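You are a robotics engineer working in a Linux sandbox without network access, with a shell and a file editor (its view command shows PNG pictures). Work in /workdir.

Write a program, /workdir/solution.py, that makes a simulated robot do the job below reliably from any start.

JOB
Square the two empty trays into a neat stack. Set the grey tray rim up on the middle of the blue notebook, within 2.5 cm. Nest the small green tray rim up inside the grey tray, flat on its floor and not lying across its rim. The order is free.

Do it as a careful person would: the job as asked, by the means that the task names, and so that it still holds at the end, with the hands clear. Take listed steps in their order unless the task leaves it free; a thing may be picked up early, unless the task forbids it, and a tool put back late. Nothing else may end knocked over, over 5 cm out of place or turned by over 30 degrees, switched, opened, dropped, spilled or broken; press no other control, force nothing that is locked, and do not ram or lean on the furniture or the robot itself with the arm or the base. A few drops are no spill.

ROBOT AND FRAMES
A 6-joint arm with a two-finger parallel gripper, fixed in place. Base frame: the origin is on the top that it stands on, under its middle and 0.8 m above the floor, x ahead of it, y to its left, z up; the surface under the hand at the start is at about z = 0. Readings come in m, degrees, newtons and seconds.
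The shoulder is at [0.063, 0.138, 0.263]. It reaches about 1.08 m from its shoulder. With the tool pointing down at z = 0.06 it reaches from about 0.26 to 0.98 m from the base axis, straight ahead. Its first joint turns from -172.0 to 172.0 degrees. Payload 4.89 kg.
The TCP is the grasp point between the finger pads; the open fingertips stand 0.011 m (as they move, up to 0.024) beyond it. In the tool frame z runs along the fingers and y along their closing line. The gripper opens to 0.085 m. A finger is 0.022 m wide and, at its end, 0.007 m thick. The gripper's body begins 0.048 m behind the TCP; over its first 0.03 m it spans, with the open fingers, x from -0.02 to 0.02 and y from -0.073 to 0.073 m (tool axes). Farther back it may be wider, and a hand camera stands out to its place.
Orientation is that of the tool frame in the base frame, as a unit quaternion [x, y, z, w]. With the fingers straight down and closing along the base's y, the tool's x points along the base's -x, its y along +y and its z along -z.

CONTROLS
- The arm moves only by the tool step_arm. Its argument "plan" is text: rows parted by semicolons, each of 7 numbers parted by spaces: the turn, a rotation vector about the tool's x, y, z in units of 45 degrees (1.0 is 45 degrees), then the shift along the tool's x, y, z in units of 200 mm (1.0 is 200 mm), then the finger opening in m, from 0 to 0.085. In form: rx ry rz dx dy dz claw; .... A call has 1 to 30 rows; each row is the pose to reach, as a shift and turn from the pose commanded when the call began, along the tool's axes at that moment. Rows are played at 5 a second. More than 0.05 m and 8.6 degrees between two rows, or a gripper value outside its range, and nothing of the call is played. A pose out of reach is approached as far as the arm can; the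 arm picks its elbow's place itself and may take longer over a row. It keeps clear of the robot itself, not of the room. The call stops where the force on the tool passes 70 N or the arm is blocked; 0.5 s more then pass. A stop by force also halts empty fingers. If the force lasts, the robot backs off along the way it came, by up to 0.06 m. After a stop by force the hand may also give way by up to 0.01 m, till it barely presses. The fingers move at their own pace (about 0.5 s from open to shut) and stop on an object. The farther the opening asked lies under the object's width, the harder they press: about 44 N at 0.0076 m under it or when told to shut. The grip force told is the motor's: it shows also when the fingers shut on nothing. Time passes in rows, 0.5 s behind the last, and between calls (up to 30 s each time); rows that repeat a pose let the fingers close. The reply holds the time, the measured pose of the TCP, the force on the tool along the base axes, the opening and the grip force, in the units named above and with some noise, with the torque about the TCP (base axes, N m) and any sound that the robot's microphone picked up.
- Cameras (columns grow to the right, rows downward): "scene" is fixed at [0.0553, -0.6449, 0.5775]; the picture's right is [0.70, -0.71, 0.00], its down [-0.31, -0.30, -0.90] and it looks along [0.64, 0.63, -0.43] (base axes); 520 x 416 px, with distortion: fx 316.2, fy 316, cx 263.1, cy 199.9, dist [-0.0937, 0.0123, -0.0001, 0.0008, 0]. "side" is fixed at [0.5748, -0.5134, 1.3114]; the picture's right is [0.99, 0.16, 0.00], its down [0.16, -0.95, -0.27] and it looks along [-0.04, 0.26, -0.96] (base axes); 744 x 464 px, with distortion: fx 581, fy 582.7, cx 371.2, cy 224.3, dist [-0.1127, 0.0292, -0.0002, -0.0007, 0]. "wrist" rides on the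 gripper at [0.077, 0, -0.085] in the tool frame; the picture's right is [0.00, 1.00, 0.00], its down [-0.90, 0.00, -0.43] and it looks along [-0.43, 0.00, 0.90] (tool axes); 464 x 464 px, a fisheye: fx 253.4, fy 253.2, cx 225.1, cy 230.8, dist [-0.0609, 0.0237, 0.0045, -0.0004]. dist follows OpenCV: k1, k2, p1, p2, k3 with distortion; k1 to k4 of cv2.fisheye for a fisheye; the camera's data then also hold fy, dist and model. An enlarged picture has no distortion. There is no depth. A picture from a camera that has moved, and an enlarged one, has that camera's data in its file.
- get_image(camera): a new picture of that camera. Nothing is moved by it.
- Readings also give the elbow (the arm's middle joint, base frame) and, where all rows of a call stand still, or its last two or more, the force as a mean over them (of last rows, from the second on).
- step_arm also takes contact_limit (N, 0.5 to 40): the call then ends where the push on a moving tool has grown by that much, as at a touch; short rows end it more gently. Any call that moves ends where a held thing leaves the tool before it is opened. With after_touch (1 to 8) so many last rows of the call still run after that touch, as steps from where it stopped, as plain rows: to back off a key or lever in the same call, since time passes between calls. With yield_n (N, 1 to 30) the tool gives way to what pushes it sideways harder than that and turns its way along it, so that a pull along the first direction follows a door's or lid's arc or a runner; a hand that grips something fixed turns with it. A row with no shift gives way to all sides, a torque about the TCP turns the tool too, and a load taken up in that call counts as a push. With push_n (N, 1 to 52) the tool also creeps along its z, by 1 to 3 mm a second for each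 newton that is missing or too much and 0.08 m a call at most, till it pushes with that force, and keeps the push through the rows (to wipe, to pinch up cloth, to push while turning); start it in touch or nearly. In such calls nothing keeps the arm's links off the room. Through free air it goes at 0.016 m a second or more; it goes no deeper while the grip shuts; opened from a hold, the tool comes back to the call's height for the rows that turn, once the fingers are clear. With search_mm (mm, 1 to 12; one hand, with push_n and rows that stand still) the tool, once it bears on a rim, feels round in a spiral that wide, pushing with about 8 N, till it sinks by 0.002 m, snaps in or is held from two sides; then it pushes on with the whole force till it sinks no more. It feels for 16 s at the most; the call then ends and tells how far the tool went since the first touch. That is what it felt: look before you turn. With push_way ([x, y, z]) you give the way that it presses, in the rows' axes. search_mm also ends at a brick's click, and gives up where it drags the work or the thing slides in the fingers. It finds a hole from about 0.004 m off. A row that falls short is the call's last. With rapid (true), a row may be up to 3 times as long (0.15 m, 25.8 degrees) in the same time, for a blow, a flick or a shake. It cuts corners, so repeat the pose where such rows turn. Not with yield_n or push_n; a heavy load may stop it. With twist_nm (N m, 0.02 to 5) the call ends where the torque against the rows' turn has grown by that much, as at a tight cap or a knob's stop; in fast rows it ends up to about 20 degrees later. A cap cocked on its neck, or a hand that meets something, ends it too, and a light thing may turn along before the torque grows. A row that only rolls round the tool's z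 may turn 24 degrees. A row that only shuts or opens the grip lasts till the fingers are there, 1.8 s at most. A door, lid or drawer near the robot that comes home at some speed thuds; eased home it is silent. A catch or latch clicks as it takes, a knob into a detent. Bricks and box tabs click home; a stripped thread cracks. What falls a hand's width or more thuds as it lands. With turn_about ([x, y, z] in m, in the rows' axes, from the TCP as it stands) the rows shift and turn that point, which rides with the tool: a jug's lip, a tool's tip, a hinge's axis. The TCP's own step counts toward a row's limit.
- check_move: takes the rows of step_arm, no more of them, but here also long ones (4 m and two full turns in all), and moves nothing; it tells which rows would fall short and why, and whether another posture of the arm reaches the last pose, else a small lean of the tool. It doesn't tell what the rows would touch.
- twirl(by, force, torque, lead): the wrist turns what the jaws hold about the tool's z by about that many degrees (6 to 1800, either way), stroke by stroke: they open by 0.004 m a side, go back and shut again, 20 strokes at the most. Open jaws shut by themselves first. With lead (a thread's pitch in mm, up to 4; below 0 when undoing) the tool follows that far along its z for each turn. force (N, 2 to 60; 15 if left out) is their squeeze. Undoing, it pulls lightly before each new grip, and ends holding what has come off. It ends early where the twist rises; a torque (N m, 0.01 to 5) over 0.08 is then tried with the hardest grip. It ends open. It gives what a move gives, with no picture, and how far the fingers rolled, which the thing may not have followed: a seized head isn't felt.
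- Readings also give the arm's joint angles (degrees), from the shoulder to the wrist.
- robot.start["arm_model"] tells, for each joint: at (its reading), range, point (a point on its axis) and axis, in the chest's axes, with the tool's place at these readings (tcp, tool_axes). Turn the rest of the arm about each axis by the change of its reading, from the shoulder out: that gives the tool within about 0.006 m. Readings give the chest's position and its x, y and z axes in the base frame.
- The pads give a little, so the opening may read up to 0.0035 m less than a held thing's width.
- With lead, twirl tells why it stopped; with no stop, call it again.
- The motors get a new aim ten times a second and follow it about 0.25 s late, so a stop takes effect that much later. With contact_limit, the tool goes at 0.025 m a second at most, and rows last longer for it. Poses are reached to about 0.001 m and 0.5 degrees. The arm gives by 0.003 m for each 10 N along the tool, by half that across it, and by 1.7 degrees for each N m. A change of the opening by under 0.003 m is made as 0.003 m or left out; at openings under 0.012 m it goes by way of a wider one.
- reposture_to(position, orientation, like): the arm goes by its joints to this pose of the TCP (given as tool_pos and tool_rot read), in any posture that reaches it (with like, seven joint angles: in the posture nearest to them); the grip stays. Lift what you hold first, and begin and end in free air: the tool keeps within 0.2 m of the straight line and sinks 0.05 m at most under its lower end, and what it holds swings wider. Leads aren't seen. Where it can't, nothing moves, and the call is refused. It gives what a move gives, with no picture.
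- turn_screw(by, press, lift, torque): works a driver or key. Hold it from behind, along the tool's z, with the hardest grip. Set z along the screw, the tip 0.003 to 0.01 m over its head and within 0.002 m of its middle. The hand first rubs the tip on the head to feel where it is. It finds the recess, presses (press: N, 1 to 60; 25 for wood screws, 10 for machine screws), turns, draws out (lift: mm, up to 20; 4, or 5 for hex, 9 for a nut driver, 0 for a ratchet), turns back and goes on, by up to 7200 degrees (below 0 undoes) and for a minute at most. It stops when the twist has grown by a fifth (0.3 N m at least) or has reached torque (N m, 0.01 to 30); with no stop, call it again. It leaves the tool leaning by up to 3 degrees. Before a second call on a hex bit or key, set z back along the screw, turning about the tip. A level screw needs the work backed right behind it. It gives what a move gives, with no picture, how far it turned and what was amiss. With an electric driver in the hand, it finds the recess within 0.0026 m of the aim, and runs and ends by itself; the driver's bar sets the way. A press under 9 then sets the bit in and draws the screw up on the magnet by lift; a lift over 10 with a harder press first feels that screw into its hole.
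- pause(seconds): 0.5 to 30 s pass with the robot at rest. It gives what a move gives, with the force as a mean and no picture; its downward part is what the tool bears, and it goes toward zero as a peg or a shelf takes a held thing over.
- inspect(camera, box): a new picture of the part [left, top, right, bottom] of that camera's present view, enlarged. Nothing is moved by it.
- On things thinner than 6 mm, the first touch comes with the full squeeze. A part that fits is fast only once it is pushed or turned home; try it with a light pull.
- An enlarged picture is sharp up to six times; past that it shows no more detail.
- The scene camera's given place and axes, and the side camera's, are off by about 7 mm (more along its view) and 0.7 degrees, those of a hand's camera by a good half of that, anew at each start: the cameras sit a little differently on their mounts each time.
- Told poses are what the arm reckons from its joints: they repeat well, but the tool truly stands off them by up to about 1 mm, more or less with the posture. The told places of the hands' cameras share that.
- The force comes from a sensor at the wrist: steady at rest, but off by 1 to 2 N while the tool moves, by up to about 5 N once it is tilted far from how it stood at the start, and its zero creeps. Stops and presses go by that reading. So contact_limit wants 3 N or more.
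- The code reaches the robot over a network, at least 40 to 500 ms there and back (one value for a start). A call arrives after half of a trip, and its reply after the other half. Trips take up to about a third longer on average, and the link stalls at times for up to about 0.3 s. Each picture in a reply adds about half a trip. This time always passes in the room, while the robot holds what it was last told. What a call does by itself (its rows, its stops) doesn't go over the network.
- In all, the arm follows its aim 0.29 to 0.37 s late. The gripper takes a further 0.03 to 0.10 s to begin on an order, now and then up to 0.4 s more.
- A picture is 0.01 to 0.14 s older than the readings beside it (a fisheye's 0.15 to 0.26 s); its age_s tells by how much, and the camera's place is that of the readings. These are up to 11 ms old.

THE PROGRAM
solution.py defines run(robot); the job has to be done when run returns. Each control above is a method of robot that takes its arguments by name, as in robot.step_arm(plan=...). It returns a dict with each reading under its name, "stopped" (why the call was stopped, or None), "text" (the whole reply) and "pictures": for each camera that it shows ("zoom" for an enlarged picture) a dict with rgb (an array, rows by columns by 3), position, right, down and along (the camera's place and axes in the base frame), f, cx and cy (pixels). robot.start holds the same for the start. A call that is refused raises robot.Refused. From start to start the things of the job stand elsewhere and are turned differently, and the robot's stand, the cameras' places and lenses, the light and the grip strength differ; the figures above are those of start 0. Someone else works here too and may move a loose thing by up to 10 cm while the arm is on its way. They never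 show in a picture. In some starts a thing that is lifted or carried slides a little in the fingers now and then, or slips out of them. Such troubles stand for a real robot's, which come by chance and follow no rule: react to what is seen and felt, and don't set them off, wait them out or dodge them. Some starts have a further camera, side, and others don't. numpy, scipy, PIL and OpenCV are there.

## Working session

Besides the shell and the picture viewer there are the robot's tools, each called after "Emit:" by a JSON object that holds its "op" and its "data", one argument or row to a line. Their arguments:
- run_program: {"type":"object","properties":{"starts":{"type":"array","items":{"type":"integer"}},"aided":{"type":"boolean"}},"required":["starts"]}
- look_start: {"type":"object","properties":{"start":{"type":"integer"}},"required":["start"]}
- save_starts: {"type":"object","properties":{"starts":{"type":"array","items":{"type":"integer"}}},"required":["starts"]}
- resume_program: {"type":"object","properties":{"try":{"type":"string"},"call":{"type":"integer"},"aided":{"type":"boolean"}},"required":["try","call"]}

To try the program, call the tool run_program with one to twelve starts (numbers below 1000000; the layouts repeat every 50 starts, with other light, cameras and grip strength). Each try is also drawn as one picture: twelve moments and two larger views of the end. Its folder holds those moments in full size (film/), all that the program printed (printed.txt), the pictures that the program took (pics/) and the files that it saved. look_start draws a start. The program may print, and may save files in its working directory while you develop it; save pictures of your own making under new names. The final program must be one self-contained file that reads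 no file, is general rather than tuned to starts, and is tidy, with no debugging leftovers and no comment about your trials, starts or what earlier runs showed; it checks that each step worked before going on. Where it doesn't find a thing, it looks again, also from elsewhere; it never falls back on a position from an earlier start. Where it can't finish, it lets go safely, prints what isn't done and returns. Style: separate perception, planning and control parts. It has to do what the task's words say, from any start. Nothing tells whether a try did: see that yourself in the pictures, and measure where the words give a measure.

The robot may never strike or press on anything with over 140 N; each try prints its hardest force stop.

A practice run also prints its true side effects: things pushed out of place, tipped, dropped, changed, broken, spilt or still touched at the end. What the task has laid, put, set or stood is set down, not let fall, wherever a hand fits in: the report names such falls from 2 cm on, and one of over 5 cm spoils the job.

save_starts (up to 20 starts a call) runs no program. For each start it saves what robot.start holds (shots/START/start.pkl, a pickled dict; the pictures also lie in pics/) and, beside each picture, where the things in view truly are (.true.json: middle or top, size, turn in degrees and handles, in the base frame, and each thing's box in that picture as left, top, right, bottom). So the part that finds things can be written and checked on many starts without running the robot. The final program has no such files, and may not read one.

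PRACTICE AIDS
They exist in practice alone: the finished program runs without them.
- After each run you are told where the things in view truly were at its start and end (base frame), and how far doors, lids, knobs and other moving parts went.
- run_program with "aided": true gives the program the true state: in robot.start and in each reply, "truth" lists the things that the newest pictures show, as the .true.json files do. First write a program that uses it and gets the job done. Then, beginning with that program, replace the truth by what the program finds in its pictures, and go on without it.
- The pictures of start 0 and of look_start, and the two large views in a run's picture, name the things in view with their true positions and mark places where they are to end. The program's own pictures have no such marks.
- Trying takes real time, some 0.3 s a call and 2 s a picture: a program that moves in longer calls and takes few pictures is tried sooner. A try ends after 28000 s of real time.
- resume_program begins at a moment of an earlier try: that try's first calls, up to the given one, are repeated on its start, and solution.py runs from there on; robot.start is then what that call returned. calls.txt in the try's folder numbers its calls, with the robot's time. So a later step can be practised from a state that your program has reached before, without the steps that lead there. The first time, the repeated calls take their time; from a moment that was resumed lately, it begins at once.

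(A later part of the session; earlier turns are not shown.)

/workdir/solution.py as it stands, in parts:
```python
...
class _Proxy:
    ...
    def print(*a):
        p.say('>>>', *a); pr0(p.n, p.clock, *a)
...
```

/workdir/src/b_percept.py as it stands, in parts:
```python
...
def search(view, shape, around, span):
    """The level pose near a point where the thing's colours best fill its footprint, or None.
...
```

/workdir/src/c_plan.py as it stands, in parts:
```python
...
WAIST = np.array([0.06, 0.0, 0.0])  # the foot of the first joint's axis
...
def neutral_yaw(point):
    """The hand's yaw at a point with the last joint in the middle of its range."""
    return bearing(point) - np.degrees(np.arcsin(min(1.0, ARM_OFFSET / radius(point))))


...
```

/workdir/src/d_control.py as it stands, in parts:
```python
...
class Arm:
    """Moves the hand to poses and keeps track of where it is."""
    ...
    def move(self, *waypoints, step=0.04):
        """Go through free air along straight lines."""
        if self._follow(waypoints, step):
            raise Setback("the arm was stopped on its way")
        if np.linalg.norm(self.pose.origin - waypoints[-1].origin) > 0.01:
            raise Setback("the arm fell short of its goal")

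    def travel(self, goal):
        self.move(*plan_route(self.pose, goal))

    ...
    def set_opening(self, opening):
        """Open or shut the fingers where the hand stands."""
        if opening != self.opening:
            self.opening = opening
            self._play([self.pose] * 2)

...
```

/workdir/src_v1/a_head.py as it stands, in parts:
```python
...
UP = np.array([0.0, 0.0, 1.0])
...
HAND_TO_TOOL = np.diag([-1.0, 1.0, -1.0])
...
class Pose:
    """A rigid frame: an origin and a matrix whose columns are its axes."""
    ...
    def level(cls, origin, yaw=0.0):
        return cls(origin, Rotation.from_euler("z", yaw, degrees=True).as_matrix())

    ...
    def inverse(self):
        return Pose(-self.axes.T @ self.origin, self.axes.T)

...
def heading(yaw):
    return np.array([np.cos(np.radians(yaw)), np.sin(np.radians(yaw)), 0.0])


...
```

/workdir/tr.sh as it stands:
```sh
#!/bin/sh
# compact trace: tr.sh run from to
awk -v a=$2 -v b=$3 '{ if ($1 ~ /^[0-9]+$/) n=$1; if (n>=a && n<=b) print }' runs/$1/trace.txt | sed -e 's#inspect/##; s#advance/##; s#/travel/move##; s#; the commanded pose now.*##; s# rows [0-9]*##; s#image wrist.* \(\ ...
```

Emit:
{"op": "run_program", "data": {
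  "starts": [22,23,24,27],
  "aided": true
}}

```text
start 22: the program ran to its end; ended at 340 s after 198 calls; force stops 0; side effects: none; picture: runs/014_start22/film.png
truly, at the start (base frame, m): grey cell tray middle [0.3, -0.22, 0.008], turned 70.0 degrees; notebook middle [0.685, -0.248, 0.007], turned 81.0 degrees; green pass tray middle [0.305, -0.211, 0.023], turned 10.0 degrees; soldering iron middle [0.441, -0.023, 0.139], turned 94.0 degrees; iron rest middle [0.398, 0.007, 0.099], turned 0.0 degrees; prototype circuit board middle [0.496, -0.017, 0.051], turned 2.0 degrees; alligator clip lever middle [0.499, 0.007, 0.058], turned to -0.2 degrees (shut -3.0, open 22.0); bare circuit board middle [0.503, -0.069, 0.004], turned -180.0 degrees; alligator clip middle [0.499, 0.021, 0.055], turned to -0.0 degrees (shut 0.0, open 90.0); syringe plunger middle [0.522, 0.001, 0.017], slid to 0.0 (shut 0.0, open 0.027); tweezers arm middle [0.566, -0.031, 0.007], turned to -0.0 degrees (shut 0.0, open 2.0); helping hands bar middle [0.552, 0.056, 0.067], turned to 0.0 degrees (shut 0.0, open 35.0); tweezers middle [0.565, -0.033, 0.004], turned 0.0 degrees; solder paste syringe middle [0.578, 0.0, 0.015], turned 0.0 degrees; iron cord middle [0.164, -0.014, 0.051]; alligator clip lever middle [0.612, 0.026, 0.063], turned to -0.1 degrees (shut 0.0, open 22.0)
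truly, at the end (base frame, m): grey cell tray middle [0.3, -0.22, 0.008], turned 70.0 degrees; notebook middle [0.685, -0.248, 0.007], turned 81.0 degrees; green pass tray middle [0.153, -0.233, 0.007], turned 82.0 degrees; soldering iron middle [0.441, -0.023, 0.139], turned 94.0 degrees; iron rest middle [0.398, 0.007, 0.099], turned 0.0 degrees; bare circuit board middle [0.503, -0.069, 0.004], turned -180.0 degrees; prototype circuit board middle [0.496, -0.017, 0.051], turned 2.0 degrees; resistor middle [0.481, -0.036, 0.004], turned 0.0 degrees; alligator clip lever middle [0.499, 0.007, 0.058], turned to -0.2 degrees (shut -3.0, open 22.0); iron cord middle [0.164, -0.014, 0.051]; alligator clip middle [0.499, 0.021, 0.055], turned to -0.0 degrees (shut 0.0, open 90.0); syringe plunger middle [0.522, 0.001, 0.017], slid to 0.0 (shut 0.0, open 0.027); tweezers arm middle [0.566, -0.031, 0.007], turned to -0.0 degrees (shut 0.0, open 2.0); tweezers middle [0.565, -0.033, 0.004], turned 0.0 degrees; solder paste syringe middle [0.578, 0.0, 0.015], turned 0.0 degrees; helping hands bar middle [0.552, 0.056, 0.067], turned to 0.0 degrees (shut 0.0, open 35.0)
truly, parts that move: alligator clip lever turns from -3 (shut) to 22 (open) degrees: -0.2 at the start, -0.2 to -0.2 on the way, -0.2 at the end; alligator clip turns from 0 (shut) to 90 (open) degrees: -0 at the start, -0 to -0 on the way, -0 at the end; syringe plunger slides from 0 (shut) to 27 (open) mm: 0 at the start, 0 to 0 on the way, 0 at the end; tweezers arm turns from 0 (shut) to 2 (open) degrees: -0 at the start, -0 to -0 on the way, -0 at the end; helping hands bar turns from 0 (shut) to 35 (open) degrees: 0 at the start, 0 to 0 on the way, 0 at the end; alligator clip lever turns from 0 (shut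) to 22 (open) degrees: -0.1 at the start, -0.1 to -0.1 on the way, -0.1 at the end; alligator clip lever turns from -3 (shut) to 22 (open) degrees: -0.2 at the start, -0.2 to -0.2 on the way, -0.2 at the end; alligator clip turns from 0 (shut) to 90 (open) degrees: -0 at the start, -0 to -0 on the way, -0 at the end
31 50.9 Setback: the green tray is not in the fingers.
51 78.5 Setback: the green tray is not in the fingers.
71 111.3 Setback: the fingers met something at the green tray.
80 128.2 Setback: the fingers met something at the green tray.
88 143.6 Setback: the fingers met something at the green tray.
97 160.4 Setback: the fingers met something at the green tray.
105 175.8 Setback: the fingers met something at the green tray.
118 197.0 Setback: the arm fell short of its goal.
130 219.3 Setback: the fingers met something at the green tray.
144 240.2 Setback: the arm fell short of its goal.
156 262.7 Setback: the fingers met something at the green tray.
166 279.2 Setback: the fingers met something at the green tray.
174 294.4 Setback: the fingers met something at the green tray.
183 311.4 Setback: the fingers met something at the green tray.
192 329.6 Setback: the fingers met something at the green tray.
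198 340.2 Not done: the green tray is not seen flat inside the grey tray.
198 340.2 Not done: the grey tray is not seen on the middle of the notebook.

start 23: the program ran to its end; ended at 137 s after 85 calls; force stops 0; side effects: none; picture: runs/014_start23/film.png
truly, at the start (base frame, m): grey cell tray middle [0.4, -0.22, 0.008], turned 70.0 degrees; notebook middle [0.63, -0.273, 0.007], turned -102.0 degrees; green pass tray middle [0.405, -0.211, 0.023], turned 10.0 degrees; soldering iron middle [0.541, -0.023, 0.139], turned 94.0 degrees; extractor arm middle [0.364, 0.226, 0.257], turned to 0.0 degrees (shut 0.0, open 40.0); helping hands bar middle [0.652, 0.056, 0.067], turned to 0.0 degrees (shut 0.0, open 35.0); alligator clip middle [0.599, 0.021, 0.055], turned to -0.0 degrees (shut 0.0, open 90.0); alligator clip lever middle [0.599, 0.007, 0.058], turned to -0.2 degrees (shut -3.0, open 22.0); prototype circuit board middle [0.596, -0.017, 0.051], turned 2.0 degrees; alligator clip lever middle [0.712, 0.026, 0.063], turned to -0.1 degrees (shut 0.0, open 22.0); alligator clip middle [0.712, 0.034, 0.06], turned to 0.0 degrees (shut 0.0, open 90.0); iron rest middle [0.498, 0.007, 0.099], turned 0.0 degrees; screwdriver middle [0.576, 0.185, 0.013], turned 0.0 degrees; helping hands stand middle [0.658, 0.065, 0.033], turned 0.0 degrees; used solder braid middle [0.618, 0.161, 0.004], turned 0.0 degrees; silicone work mat middle [0.6, 0.059, 0.006], turned 0.0 degrees
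truly, at the end (base frame, m): grey cell tray middle [0.63, -0.276, 0.021], turned 168.0 degrees; notebook middle [0.63, -0.273, 0.007], turned -102.0 degrees; green pass tray middle [0.627, -0.274, 0.024], turned 168.0 degrees; bare circuit board middle [0.603, -0.069, 0.004], turned -180.0 degrees; tweezers middle [0.665, -0.033, 0.004], turned 0.0 degrees; tweezers arm middle [0.666, -0.031, 0.007], turned to -0.0 degrees (shut 0.0, open 2.0); prototype circuit board middle [0.596, -0.017, 0.051], turned 2.0 degrees; soldering iron middle [0.541, -0.023, 0.139], turned 94.0 degrees; resistor middle [0.581, -0.036, 0.004], turned 0.0 degrees; solder paste syringe middle [0.678, 0.0, 0.015], turned 0.0 degrees; alligator clip lever middle [0.599, 0.007, 0.058], turned to -0.2 degrees (shut -3.0, open 22.0); syringe plunger middle [0.622, 0.001, 0.017], slid to 0.0 (shut 0.0, open 0.027); alligator clip lever middle [0.712, 0.026, 0.063], turned to -0.1 degrees (shut 0.0, open 22.0); alligator clip middle [0.712, 0.034, 0.06], turned to 0.0 degrees (shut 0.0, open 90.0); alligator clip middle [0.599, 0.021, 0.055], turned to -0.0 degrees (shut 0.0, open 90.0); antistatic brush middle [0.915, -0.082, 0.008], turned 0.0 degrees
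truly, parts that move: extractor arm turns from 0 (shut) to 40 (open) degrees: 0 at the start, 0 to 0 on the way, 0 at the end; helping hands bar turns from 0 (shut) to 35 (open) degrees: 0 at the start, 0 to 0 on the way, 0 at the end; alligator clip turns from 0 (shut) to 90 (open) degrees: -0 at the start, -0 to -0 on the way, -0 at the end; alligator clip lever turns from -3 (shut) to 22 (open) degrees: -0.2 at the start, -0.2 to -0.2 on the way, -0.2 at the end; alligator clip lever turns from 0 (shut) to 22 (open) degrees: -0.1 at the start, -0.1 to -0.1 on the way, -0.1 at the end; alligator clip turns from 0 (shut) to 90 (open) degrees: 0 at the start, 0 to 0 on the way, 0 at the end; syringe plunger slides from 0 (shut) to 27 (open) mm: 0 at the start, 0 to 0 on the way, 0 at the end; tweezers arm turns from 0 (shut) to 2 (open) degrees: -0 at the start, -0 to -0 on the way, -0 at the end
29 53.6 Setback: the green tray is not where it was.
85 136.6 Done: the trays are nested and stand on the middle of the notebook.

start 24: the program ran to its end; ended at 129 s after 76 calls; force stops 0; side effects: none; picture: runs/014_start24/film.png
truly, at the start (base frame, m): grey cell tray middle [0.3, -0.22, 0.008], turned 70.0 degrees; notebook middle [0.75, -0.236, 0.007], turned 62.0 degrees; green pass tray middle [0.305, -0.211, 0.023], turned 10.0 degrees; soldering iron middle [0.441, -0.023, 0.139], turned 94.0 degrees; helping hands bar middle [0.552, 0.056, 0.067], turned to 0.0 degrees (shut 0.0, open 35.0); alligator clip lever middle [0.612, 0.026, 0.063], turned to -0.1 degrees (shut 0.0, open 22.0); alligator clip middle [0.612, 0.034, 0.06], turned to 0.0 degrees (shut 0.0, open 90.0); alligator clip middle [0.499, 0.021, 0.055],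 turned to -0.0 degrees (shut 0.0, open 90.0); alligator clip lever middle [0.499, 0.007, 0.058], turned to -0.2 degrees (shut -3.0, open 22.0); extractor arm middle [0.264, 0.226, 0.257], turned to 0.0 degrees (shut 0.0, open 40.0); helping hands stand middle [0.558, 0.065, 0.033], turned 0.0 degrees; copper wire spool middle [0.556, 0.169, 0.012], turned 0.0 degrees; prototype circuit board middle [0.496, -0.017, 0.051], turned 2.0 degrees; used solder braid middle [0.518, 0.161, 0.004], turned 0.0 degrees; screwdriver middle [0.476, 0.185, 0.013], turned 0.0 degrees; silicone work mat middle [0.5, 0.059, 0.006], turned 0.0 degrees
truly, at the end (base frame, m): grey cell tray middle [0.753, -0.234, 0.021], turned 152.0 degrees; notebook middle [0.75, -0.236, 0.007], turned 61.0 degrees; green pass tray middle [0.749, -0.231, 0.024], turned 152.0 degrees; antistatic brush middle [0.815, -0.082, 0.008], turned 0.0 degrees; hot plate switch middle [0.858, -0.058, 0.03], turned to -12.0 degrees (shut -12.0, open 12.0); reflow hot plate middle [0.82, 0.01, 0.036], turned 0.0 degrees; test key middle [1.045, -0.07, 0.022], slid to -0.0 (shut 0.0, open 0.002); test jig lid middle [1.01, -0.005, 0.051], turned to -0.0 degrees (shut 0.0, open 100.0); board test jig middle [1.01, -0.015, 0.027], turned 0.0 degrees; tweezers middle [0.565, -0.033, 0.004], turned 0.0 degrees; tweezers arm middle [0.566, -0.031, 0.007], turned to -0.0 degrees (shut 0.0, open 2.0); solder paste syringe middle [0.578, 0.0, 0.015], turned 0.0 degrees; bare circuit board middle [0.503, -0.069, 0.004], turned -180.0 degrees; prototype circuit board middle [0.496, -0.017, 0.051], turned 2.0 degrees; helping hands bar middle [0.552, 0.056, 0.067], turned to 0.0 degrees (shut 0.0, open 35.0); helping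 hands stand middle [0.558, 0.065, 0.033], turned 0.0 degrees
truly, parts that move: helping hands bar turns from 0 (shut) to 35 (open) degrees: 0 at the start, 0 to 0 on the way, 0 at the end; alligator clip lever turns from 0 (shut) to 22 (open) degrees: -0.1 at the start, -0.1 to -0.1 on the way, -0.1 at the end; alligator clip turns from 0 (shut) to 90 (open) degrees: 0 at the start, 0 to 0 on the way, 0 at the end; alligator clip turns from 0 (shut) to 90 (open) degrees: -0 at the start, -0 to -0 on the way, -0 at the end; alligator clip lever turns from -3 (shut) to 22 (open) degrees: -0.2 at the start, -0.2 to -0.2 on the way, -0.2 at the end; extractor arm turns from 0 (shut) to 40 (open) degrees: 0 at the start, 0 to 0 on the way, 0 at the end; syringe plunger slides from 0 (shut) to 27 (open) mm: 0 at the start, 0 to 0 on the way, 0 at the end; tweezers arm turns from 0 (shut) to 2 (open) degrees: -0 at the start, -0 to -0 on the way, -0 at the end
76 129.0 Done: the trays are nested and stand on the middle of the notebook.

start 27: the program ran to its end; ended at 125 s after 71 calls; force stops 0; side effects: none; picture: runs/014_start27/film.png
truly, at the start (base frame, m): grey cell tray middle [0.35, -0.22, 0.008], turned 70.0 degrees; notebook middle [0.802, -0.218, 0.007], turned 109.0 degrees; green pass tray middle [0.355, -0.211, 0.023], turned 10.0 degrees; extractor arm middle [0.314, 0.226, 0.257], turned to 0.0 degrees (shut 0.0, open 40.0); soldering iron middle [0.491, -0.023, 0.139], turned 94.0 degrees; helping hands bar middle [0.602, 0.056, 0.067], turned to 0.0 degrees (shut 0.0, open 35.0); screwdriver middle [0.526, 0.185, 0.013], turned 0.0 degrees; alligator clip middle [0.549, 0.021, 0.055], turned to -0.0 degrees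 (shut 0.0, open 90.0); used solder braid middle [0.568, 0.161, 0.004], turned 0.0 degrees; copper wire spool middle [0.606, 0.169, 0.012], turned 0.0 degrees; alligator clip lever middle [0.549, 0.007, 0.058], turned to -0.2 degrees (shut -3.0, open 22.0); helping hands stand middle [0.608, 0.065, 0.033], turned 0.0 degrees; alligator clip middle [0.662, 0.034, 0.06], turned to 0.0 degrees (shut 0.0, open 90.0); alligator clip lever middle [0.662, 0.026, 0.063], turned to -0.1 degrees (shut 0.0, open 22.0); silicone work mat middle [0.55, 0.059, 0.006], turned 0.0 degrees; prototype circuit board middle [0.546, -0.017, 0.051], turned 2.0 degrees
truly, at the end (base frame, m): grey cell tray middle [0.803, -0.214, 0.021], turned -161.0 degrees; notebook middle [0.802, -0.218, 0.007], turned 109.0 degrees; green pass tray middle [0.798, -0.216, 0.024], turned -161.0 degrees; antistatic brush middle [0.865, -0.082, 0.008], turned 0.0 degrees; hot plate switch middle [0.908, -0.058, 0.03], turned to -12.0 degrees (shut -12.0, open 12.0); reflow hot plate middle [0.87, 0.01, 0.036], turned 0.0 degrees; test jig lid middle [1.06, -0.005, 0.051], turned to -0.0 degrees (shut 0.0, open 100.0); board test jig middle [1.06, -0.015, 0.027], turned 0.0 degrees; alligator clip lever middle [0.662, 0.026, 0.063], turned to -0.1 degrees (shut 0.0, open 22.0); alligator clip middle [0.662, 0.034, 0.06], turned to 0.0 degrees (shut 0.0, open 90.0); tweezers middle [0.615, -0.033, 0.004], turned 0.0 degrees; tweezers arm middle [0.616, -0.031, 0.007], turned to -0.0 degrees (shut 0.0, open 2.0); solder paste syringe middle [0.628, 0.0, 0.015], turned 0.0 degrees; bare circuit board middle [0.553, -0.069, 0.004], turned -180.0 degrees; helping hands bar middle [0.602, 0.056, 0.067], turned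 to 0.0 degrees (shut 0.0, open 35.0); syringe plunger middle [0.572, 0.001, 0.017], slid to 0.0 (shut 0.0, open 0.027)
truly, parts that move: extractor arm turns from 0 (shut) to 40 (open) degrees: 0 at the start, 0 to 0 on the way, 0 at the end; helping hands bar turns from 0 (shut) to 35 (open) degrees: 0 at the start, 0 to 0 on the way, 0 at the end; alligator clip turns from 0 (shut) to 90 (open) degrees: -0 at the start, -0 to -0 on the way, -0 at the end; alligator clip lever turns from -3 (shut) to 22 (open) degrees: -0.2 at the start, -0.2 to -0.2 on the way, -0.2 at the end; alligator clip turns from 0 (shut) to 90 (open) degrees: 0 at the start, 0 to 0 on the way, 0 at the end; alligator clip lever turns from 0 (shut) to 22 (open) degrees: -0.1 at the start, -0.1 to -0.1 on the way, -0.1 at the end; syringe plunger slides from 0 (shut) to 27 (open) mm: 0 at the start, 0 to 0 on the way, 0 at the end; tweezers arm turns from 0 (shut) to 2 (open) degrees: -0 at the start, -0 to -0 on the way, -0 at the end
71 124.9 Done: the trays are nested and stand on the middle of the notebook.
```

```bash
cd /workdir && ./tr.sh 014_start22 46 135 170 | grep -v "pic #\|rise/move" | sed 's/stopped in row \([0-9]*\):.*/STOP \1/' | head -130
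```

```text
      truth green tray [0.301, -0.218, 0.038] 87.0 0
!!! fault nest drop [0.0, 0.06, 30, 0.028]
47 72.5 nest/fault/hover/move [0.2521, -0.2438, 0.0635] yaw 9.5 tilt 0.6 j6 -86.3 F [0.7, -0.2, -0.3] w 0.0027 30.6  
      truth green tray [0.244, -0.196, 0.04] 99.0 1
48 73.8 nest/fault/set_opening [0.2522, -0.2439, 0.0635] yaw 9.5 tilt 0.6 j6 -86.3 F [0.7, -0.4, 0.5] w 0.0221 0.1  
      truth green tray [0.243, -0.199, 0.018] 95.0 12
50 76.2 nest/fault/set_opening [0.2519, -0.2437, 0.0755] yaw 9.5 tilt 0.6 j6 -86.3 F [-0.2, -0.5, -0.2] w 0.0 28.8  
51 78.5 nest/nest/view_support/hover/move [0.3749, -0.2478, 0.0639] yaw -20.5 tilt 0.5 j6 -37.0 F [0.0, -0.5, -0.2] w 0.0 29.2  
>>> Setback: the green tray is not in the fingers.
52 79.8 back_out/release/set_opening [0.3749, -0.2478, 0.0639] yaw -20.5 tilt 0.5 j6 -37.0 F [-0.2, -0.6, -0.1] w 0.0128 0.1  
54 82.7 set_opening [0.3746, -0.2482, 0.1038] yaw -20.5 tilt 0.5 j6 -37.1 F [0.2, -0.1, -0.3] w 0.0181 0.0  
55 84.8 locate/_measure [0.4306, -0.2485, 0.1042] yaw -50.4 tilt 0.3 j6 -0.8 F [0.0, -0.3, 0.0] w 0.0181 0.1  
    seen green tray [ 392.4 -202.7   32.1] yaw 69.5 tilt 0.0 s0.00 n0  ERR [ -16.7 -148.5   21.1] -25.5
57 88.1 locate/_measure [0.3719, -0.2592, 0.1039] yaw -110.4 tilt 0.1 j6 51.2 F [0.4, -0.2, 0.3] w 0.0181 0.0  
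    seen green tray [ 241.5 -198.6    8.5] yaw 94.3 tilt 12.4 s1.00 n78  ERR [ 1.2  2.8 -2.7] -0.7
59 90.7 locate/_measure [0.2209, -0.2546, 0.0809] yaw -110.4 tilt 0.1 j6 26.0 F [0.3, -0.1, 0.3] w 0.0181 0.0  
      truth green tray [0.169, -0.226, 0.007] 84.0 0
      truth green tray [0.157, -0.231, 0.007] 84.0 0
    seen green tray [ 189.3 -216.9    1. ] yaw 82.8 tilt 0.0 s0.94 n66  ERR [ 17.4 -30.6   1. ] -1.2
61 92.8 locate/_measure [0.1675, -0.2734, 0.0736] yaw -110.4 tilt 0.1 j6 14.5 F [0.0, -0.1, 0.1] w 0.0181 0.0  
      truth green tray [0.152, -0.234, 0.007] 84.0 0
    seen green tray [ 151.6 -233.    -3.6] yaw 83.7 tilt 7.0 s0.90 n63  ERR [ 1.8  0.5 -3.6] -0.3
63 97.9 locate/_spot [0.1995, -0.2698, 0.3997] yaw -38.6 tilt 0.4 j6 -50.0 F [0.2, -0.2, -0.1] w 0.0181 0.1  
    seen green tray [ 153.7 -249.5  -12.4] yaw 1.5 tilt 53.4 s0.86 n67  ERR [-14.8   2.3 -15.2] -82.5
65 102.2 locate/_measure [0.1749, -0.3057, 0.0594] yaw -68.7 tilt 0.1 j6 -24.8 F [0.5, -0.7, 0.2] w 0.0181 0.1  
    seen green tray [ 151.9 -233.7   -0.3] yaw 83.5 tilt 0.0 s0.87 n68  ERR [ 0.2  0.1 -0.3] -0.5
67 105.0 locate/_measure [0.3467, -0.2575, 0.0851] yaw -38.8 tilt 0.2 j6 -23.3 F [0.2, -0.2, 0.1] w 0.0181 0.1  
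    seen grey tray [ 2.998e+02 -2.202e+02  2.000e-01] yaw 69.5 tilt 0.0 s1.00 n78  ERR [-0.2  0.1  0.2] -0.5
69 108.7 pick/pick [0.1462, -0.282, 0.065] yaw -6.7 tilt 0.2 j6 -93.4 F [0.5, -0.3, 0.5] w 0.0181 0.0  
71 111.3 pick/pick/feel [0.1462, -0.2817, 0.0351] yaw -6.7 tilt 0.2 j6 -93.4 F [0.0, -0.5, 0.3] w 0.0181 0.0  
>>> Setback: the fingers met something at the green tray.
73 115.8 locate/_measure [0.1756, -0.2888, 0.0715] yaw -66.7 tilt 0.3 j6 -26.8 F [0.3, -0.5, -0.1] w 0.0181 0.1  
    seen green tray [ 151.8 -233.1   -0.6] yaw 83.3 tilt 0.0 s0.82 n64  ERR [ 0.8  0.3 -0.6] -0.7
75 118.5 locate/_measure [0.348, -0.2558, 0.0852] yaw -36.4 tilt 0.2 j6 -25.4 F [-0.3, -0.6, 0.4] w 0.0181 0.0  
    seen grey tray [ 2.999e+02 -2.200e+02  1.000e-01] yaw 69.5 tilt 0.0 s1.00 n78  ERR [-0.   0.1  0.1] -0.5
77 123.8 pick/pick [0.1569, -0.2797, 0.1597] yaw -179.0 tilt 0.2 j6 81.0 F [0.4, -0.3, -0.2] w 0.0181 0.1  
78 125.5 pick/pick [0.1463, -0.2814, 0.0649] yaw 173.3 tilt 0.1 j6 86.6 F [0.0, -0.4, 0.2] w 0.0181 0.1  
80 128.2 pick/pick/feel [0.1465, -0.2816, 0.0355] yaw 173.3 tilt 0.1 j6 86.6 F [0.7, -0.3, -0.1] w 0.0181 0.1  
>>> Setback: the fingers met something at the green tray.
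82 134.2 locate/_measure [0.1751, -0.2881, 0.0707] yaw -66.9 tilt 0.1 j6 -26.9 F [0.1, -0.5, 0.0] w 0.0181 0.0  
    seen green tray [ 1.518e+02 -2.332e+02 -1.000e-01] yaw 83.3 tilt 0.0 s0.81 n63  ERR [ 0.8  0.3 -0.1] -0.7
84 137.0 locate/_measure [0.3481, -0.2556, 0.0846] yaw -36.7 tilt 0.1 j6 -25.2 F [0.2, -0.6, 0.1] w 0.0181 0.1  
    seen grey tray [ 3.000e+02 -2.202e+02  2.000e-01] yaw 69.4 tilt 0.0 s1.00 n78  ERR [-0.2 -0.   0.2] -0.6
86 140.7 pick/pick [0.1463, -0.2814, 0.0659] yaw -7.0 tilt 0.1 j6 -93.1 F [0.5, -0.1, 0.2] w 0.0181 0.1  
88 143.6 pick/pick/feel [0.1463, -0.2821, 0.035] yaw -7.0 tilt 0.0 j6 -93.1 F [0.4, -0.7, 0.1] w 0.0181 0.1  
>>> Setback: the fingers met something at the green tray.
90 148.0 locate/_measure [0.1754, -0.2886, 0.0714] yaw -66.5 tilt 0.0 j6 -27.2 F [-0.1, -0.5, 0.3] w 0.0181 0.2  
    seen green tray [ 1.517e+02 -2.332e+02 -2.000e-01] yaw 83.3 tilt 0.0 s0.81 n63  ERR [ 0.7  0.3 -0.2] -0.7
92 150.8 locate/_measure [0.348, -0.2549, 0.0856] yaw -36.8 tilt 0.0 j6 -25.1 F [0.0, -0.5, 0.6] w 0.0181 0.1  
    seen grey tray [ 2.997e+02 -2.200e+02  2.000e-01] yaw 69.5 tilt 0.0 s1.00 n78  ERR [-0.1  0.3  0.2] -0.5
94 156.1 pick/pick [0.1562, -0.281, 0.1599] yaw -179.0 tilt 0.3 j6 81.3 F [0.2, -0.8, 0.1] w 0.0181 0.1  
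95 157.8 pick/pick [0.1464, -0.2808, 0.0653] yaw 173.2 tilt 0.4 j6 87.0 F [0.2, -0.7, 0.4] w 0.0181 0.0  
97 160.4 pick/pick/feel [0.1462, -0.2815, 0.0351] yaw 173.2 tilt 0.4 j6 86.9 F [0.3, -0.6, 0.4] w 0.0181 0.0  
>>> Setback: the fingers met something at the green tray.
99 166.5 locate/_measure [0.1751, -0.2883, 0.0714] yaw -66.9 tilt 0.4 j6 -26.7 F [0.2, -0.2, 0.0] w 0.0181 0.1  
    seen green tray [ 151.8 -233.3   -0.3] yaw 83.3 tilt 0.0 s0.82 n64  ERR [ 0.7  0.3 -0.3] -0.7
101 169.4 locate/_measure [0.3481, -0.2559, 0.0848] yaw -36.7 tilt 0.3 j6 -25.1 F [-0.1, -0.4, 0.1] w 0.0181 0.0  
    seen grey tray [ 299.8 -220.1    0.5] yaw 69.4 tilt 0.0 s1.00 n78  ERR [-0.1  0.2  0.5] -0.6
103 173.1 pick/pick [0.1461, -0.2821, 0.0656] yaw -6.8 tilt 0.2 j6 -93.2 F [0.2, -0.3, 0.2] w 0.0181 0.0  
105 175.8 pick/pick/feel [0.1461, -0.2819, 0.0357] yaw -6.8 tilt 0.3 j6 -93.2 F [0.2, -0.7, 0.6] w 0.0181 0.1  
>>> Setback: the fingers met something at the green tray.
107 180.2 locate/_measure [0.1752, -0.2883, 0.0715] yaw -66.6 tilt 0.2 j6 -27.1 F [-0.1, -0.6, 0.2] w 0.0181 0.2  
    seen green tray [ 1.514e+02 -2.334e+02 -1.000e-01] yaw 83.4 tilt 0.0 s0.81 n63  ERR [ 0.5  0.7 -0.1] -0.6
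109 183.0 locate/_measure [0.3483, -0.2558, 0.0859] yaw -36.7 tilt 0.2 j6 -25.2 F [0.0, -0.4, 0.1] w 0.0181 0.1  
    seen grey tray [ 2.997e+02 -2.202e+02  2.000e-01] yaw 69.4 tilt 0.0 s1.00 n78  ERR [-0.2  0.2  0.2] -0.6
111 188.2 pick/pick [0.1566, -0.2808, 0.1595] yaw -178.6 tilt 0.2 j6 80.6 F [0.5, -0.3, -0.4] w 0.0181 0.0  
112 190.0 pick/pick [0.1456, -0.2812, 0.0653] yaw 173.2 tilt 0.2 j6 86.6 F [-0.1, -0.4, 0.4] w 0.0181 0.1  
114 192.7 pick/pick/feel [0.1456, -0.2815, 0.0335] yaw 173.2 tilt 0.2 j6 86.6 F [0.1, -0.2, -0.1] w 0.0181 0.0  
115 194.0 pick/pick/set_opening [0.1456, -0.2816, 0.0336] yaw 173.2 tilt 0.1 j6 86.6 F [-0.3, -0.8, 0.3] w 0.0027 31.0  
    held green tray [ 153.  -233.5   -0.3] yaw 83.1 tilt 0.5 s0.96 n47  ERR [ 0.5  0.  -0.4] 0.1 in hand [ -1.7 -48.6 -33.9] tilt 0.5
      truth green tray [0.153, -0.234, 0.038] 83.0 0
118 197.0 nest/nest/view_support/hover/move [0.173, -0.2505, 0.066] yaw 168.5 tilt 0.3 j6 96.7 F [0.0, -1.0, -0.8] w 0.0027 31.2  
      truth green tray [0.184, -0.204, 0.039] 79.0 1
>>> Setback: the arm fell short of its goal.
119 198.7 back_out/hover/move [0.1457, -0.2813, 0.0653] yaw 173.2 tilt 0.4 j6 86.3 F [0.2, -0.6, -0.8] w 0.0027 30.9  
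      truth green tray [0.153, -0.233, 0.039] 83.0 1
120 201.5 back_out/feel [0.1458, -0.2812, 0.0332] yaw 173.2 tilt 0.4 j6 86.3 F [-0.2, -0.7, -0.6] w 0.0027 31.0 STOP 11
      truth green tray [0.153, -0.233, 0.007] 83.0 0
121 202.8 back_out/release/set_opening [0.1458, -0.2812, 0.0333] yaw 173.2 tilt 0.4 j6 86.3 F [0.4, -0.5, 0.2] w 0.0128 0.1  
123 205.9 set_opening [0.1458, -0.2813, 0.0734] yaw 173.2 tilt 0.4 j6 86.3 F [0.1, -0.4, -0.2] w 0.0181 0.1  
124 210.4 locate/_measure [0.177, -0.2885, 0.0711] yaw -66.7 tilt 0.4 j6 -27.0 F [0.4, -0.5, 0.4] w 0.0181 0.0  
    seen green tray [ 152.9 -233.2    0. ] yaw 82.5 tilt 0.0 s0.82 n64  ERR [-0.2  0.   0. ] -0.5
126 213.2 locate/_measure [0.3479, -0.256, 0.0867] yaw -36.7 tilt 0.4 j6 -25.5 F [-0.2, -0.2, 0.6] w 0.0181 0.1  
    seen grey tray [ 299.7 -220.1    0.3] yaw 69.4 tilt 0.0 s1.00 n78  ERR [-0.2  0.3  0.3] -0.6
128 216.9 pick/pick [0.1463, -0.2813, 0.064] yaw -7.8 tilt 0.4 j6 -92.5 F [0.1, 0.0, 0.3] w 0.0181 0.0  
130 219.3 pick/pick/feel [0.1465, -0.2811, 0.0375] yaw -7.8 tilt 0.4 j6 -92.5 F [0.2, -0.3, 0.1] w 0.0181 0.0  
>>> Setback: the fingers met something at the green tray.
132 223.1 locate/_measure [0.201, -0.27, 0.0723] yaw -37.7 tilt 0.5 j6 -51.2 F [-0.2, -0.5, 0.3] w 0.0181 0.1  
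    seen green tray [ 1.532e+02 -2.327e+02  1.000e-01] yaw 82.1 tilt 0.0 s0.79 n62  ERR [ 0.4 -0.2  0.1] -0.9
134 226.4 locate/_measure [0.1456, -0.2914, 0.072] yaw -97.5 tilt 0.6 j6 -2.9 F [0.7, 0.0, 0.2] w 0.0181 0.1  
    seen green tray [ 1.527e+02 -2.333e+02  1.000e-01] yaw 82.6 tilt 0.0 s0.83 n65  ERR [-0.3  0.3  0.1] -0.4
```

```bash
cd /workdir && cat src/a_head.py src/b_percept.py src/c_plan.py src/d_control.py > solution.py && cat >> solution.py <<'E'

def run(robot):
    arm = Arm(robot)
    arm.set_opening(0.018)
    arm.travel(Pose.level([0.40,-0.24,0.12],-50))
    out=open('out.txt','w')
    def chk(*poses):
        rows=[]
        for pose in poses:
            change = arm.pose.inverse() @ pose
            row = [*HAND_TO_TOOL @ change.turn / 45, *HAND_TO_TOOL @ change.origin / 0.2]
            rows.append(" ".join(f"{value:.5f}" for value in (*row, 0.018)))
        return robot.check_move(plan=';'.join(rows)).get('would fall short')
    for z in (0.02,0.03,0.065):
      for b in (-30,-45,-60,-70,-80):
        o=''
        for rl in (-140,-70,0,70,140):
            def P(r,rl=rl):
                p=WAIST+r*heading(b)+z*UP; return Pose.level(p,neutral_yaw(WAIST+0.3*heading(b))+rl)
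            r=chk(P(0.42,rl/2),P(0.42),P(0.2))
            import re
            o+=' %s:%.3f'%(r[:7],0.2+float(re.search(r'short by ([0-9.]+)',r).group(1))) if r else ' ok'
        print(z,b,o,file=out)
    arm.travel(Pose.level(WAIST+0.30*heading(-75)+0.09*UP,-80))
    try: arm.move(Pose.level(WAIST+0.27*heading(-25)+0.09*UP,-50),step=0.025)
    except Setback as e: print(e,file=out)
    print(arm.pose.origin,WAIST+0.27*heading(-25),file=out)
E
```

```text
(no output)
```

Emit:
{"op": "run_program", "data": {
  "starts": [22]
}}

```text
start 22: the program ran to its end; ended at 16 s after 79 calls; force stops 0; side effects: none; picture: runs/015_start22/film.png
truly, at the start (base frame, m): grey cell tray middle [0.3, -0.22, 0.008], turned 70.0 degrees; notebook middle [0.685, -0.248, 0.007], turned 81.0 degrees; green pass tray middle [0.305, -0.211, 0.023], turned 10.0 degrees; soldering iron middle [0.441, -0.023, 0.139], turned 94.0 degrees; iron rest middle [0.398, 0.007, 0.099], turned 0.0 degrees; prototype circuit board middle [0.496, -0.017, 0.051], turned 2.0 degrees; alligator clip lever middle [0.499, 0.007, 0.058], turned to -0.2 degrees (shut -3.0, open 22.0); bare circuit board middle [0.503, -0.069, 0.004], turned -180.0 degrees; alligator clip middle [0.499, 0.021, 0.055], turned to -0.0 degrees (shut 0.0, open 90.0); syringe plunger middle [0.522, 0.001, 0.017], slid to 0.0 (shut 0.0, open 0.027); tweezers arm middle [0.566, -0.031, 0.007], turned to -0.0 degrees (shut 0.0, open 2.0); helping hands bar middle [0.552, 0.056, 0.067], turned to 0.0 degrees (shut 0.0, open 35.0); tweezers middle [0.565, -0.033, 0.004], turned 0.0 degrees; solder paste syringe middle [0.578, 0.0, 0.015], turned 0.0 degrees; iron cord middle [0.164, -0.014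, 0.051]; alligator clip lever middle [0.612, 0.026, 0.063], turned to -0.1 degrees (shut 0.0, open 22.0)
truly, at the end (base frame, m): grey cell tray middle [0.3, -0.22, 0.008], turned 70.0 degrees; notebook middle [0.685, -0.248, 0.007], turned 81.0 degrees; green pass tray middle [0.305, -0.211, 0.023], turned 10.0 degrees; iron cord middle [0.164, -0.014, 0.051]; iron rest middle [0.398, 0.007, 0.099], turned 0.0 degrees; soldering iron middle [0.441, -0.023, 0.139], turned 94.0 degrees; bare circuit board middle [0.503, -0.069, 0.004], turned -180.0 degrees; prototype circuit board middle [0.496, -0.017, 0.051], turned 2.0 degrees; alligator clip lever middle [0.499, 0.007, 0.058], turned to -0.2 degrees (shut -3.0, open 22.0); alligator clip middle [0.499, 0.021, 0.055], turned to -0.0 degrees (shut 0.0, open 90.0); syringe plunger middle [0.522, 0.001, 0.017], slid to 0.0 (shut 0.0, open 0.027); tweezers arm middle [0.566, -0.031, 0.007], turned to -0.0 degrees (shut 0.0, open 2.0); tweezers middle [0.565, -0.033, 0.004], turned 0.0 degrees; silicone work mat middle [0.5, 0.059, 0.006], turned 0.0 degrees; solder paste syringe middle [0.578, 0.0, 0.015], turned 0.0 degrees
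truly, parts that move: alligator clip lever turns from -3 (shut) to 22 (open) degrees: -0.2 at the start, -0.2 to -0.2 on the way, -0.2 at the end; alligator clip turns from 0 (shut) to 90 (open) degrees: -0 at the start, -0 to -0 on the way, -0 at the end; syringe plunger slides from 0 (shut) to 27 (open) mm: 0 at the start, 0 to 0 on the way, 0 at the end; tweezers arm turns from 0 (shut) to 2 (open) degrees: -0 at the start, -0 to -0 on the way, -0 at the end; helping hands bar turns from 0 (shut) to 35 (open) degrees: 0 at the start, 0 to 0 on the way, 0 at the end; alligator clip lever turns from 0 (shut) to 22 (open) degrees: -0.1 at the start, -0.1 to -0.1 on the way, -0.1 at the end; alligator clip lever turns from -3 (shut) to 22 (open) degrees: -0.2 at the start, -0.2 to -0.2 on the way, -0.2 at the end
```

```bash
cd /workdir && cat runs/015_start22/out.txt
```

```text
0.02 -30  row 3 (:0.285 row 3 (:0.285 row 3 (:0.285 row 3 (:0.285 row 3 (:0.285
0.02 -45  row 3 (:0.285 row 3 (:0.285 row 3 (:0.285 row 3 (:0.285 row 3 (:0.285
0.02 -60  row 3 (:0.285 row 3 (:0.285 row 3 (:0.285 row 3 (:0.289 row 3 (:0.291
0.02 -70  row 2, :0.202 row 3 (:0.298 row 3 (:0.284 row 3 (:0.284 row 3 (:0.289
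0.02 -80  row 2, :0.202 row 3 (:0.287 row 3 (:0.306 row 3 (:0.284 row 3 (:0.284
0.03 -30  row 3 (:0.284 row 3 (:0.284 row 3 (:0.284 row 3 (:0.284 row 3 (:0.284
0.03 -45  row 3 (:0.284 row 3 (:0.284 row 3 (:0.284 row 3 (:0.284 row 3 (:0.284
0.03 -60  row 3 (:0.284 row 3 (:0.284 row 3 (:0.284 row 3 (:0.284 row 3 (:0.291
0.03 -70  row 2, :0.202 row 3 (:0.298 row 3 (:0.282 row 3 (:0.282 row 3 (:0.289
0.03 -80  row 2, :0.202 row 3 (:0.287 row 3 (:0.283 row 3 (:0.283 row 3 (:0.283
0.065 -30  row 3 (:0.276 row 3 (:0.276 row 3 (:0.276 row 3 (:0.276 row 3 (:0.276
0.065 -45  row 3 (:0.276 row 3 (:0.276 row 3 (:0.276 row 3 (:0.276 row 3 (:0.276
0.065 -60  row 3 (:0.276 row 3 (:0.276 row 3 (:0.276 row 3 (:0.276 row 3 (:0.276
0.065 -70  row 2, :0.202 row 3 (:0.281 row 3 (:0.276 row 3 (:0.276 row 3 (:0.276
0.065 -80  row 2, :0.202 row 3 (:0.274 row 3 (:0.274 row 3 (:0.274 row 3 (:0.274
the arm fell short of its goal
[ 0.1897 -0.2351  0.0899] [ 0.3047031  -0.11410693  0.        ]
```

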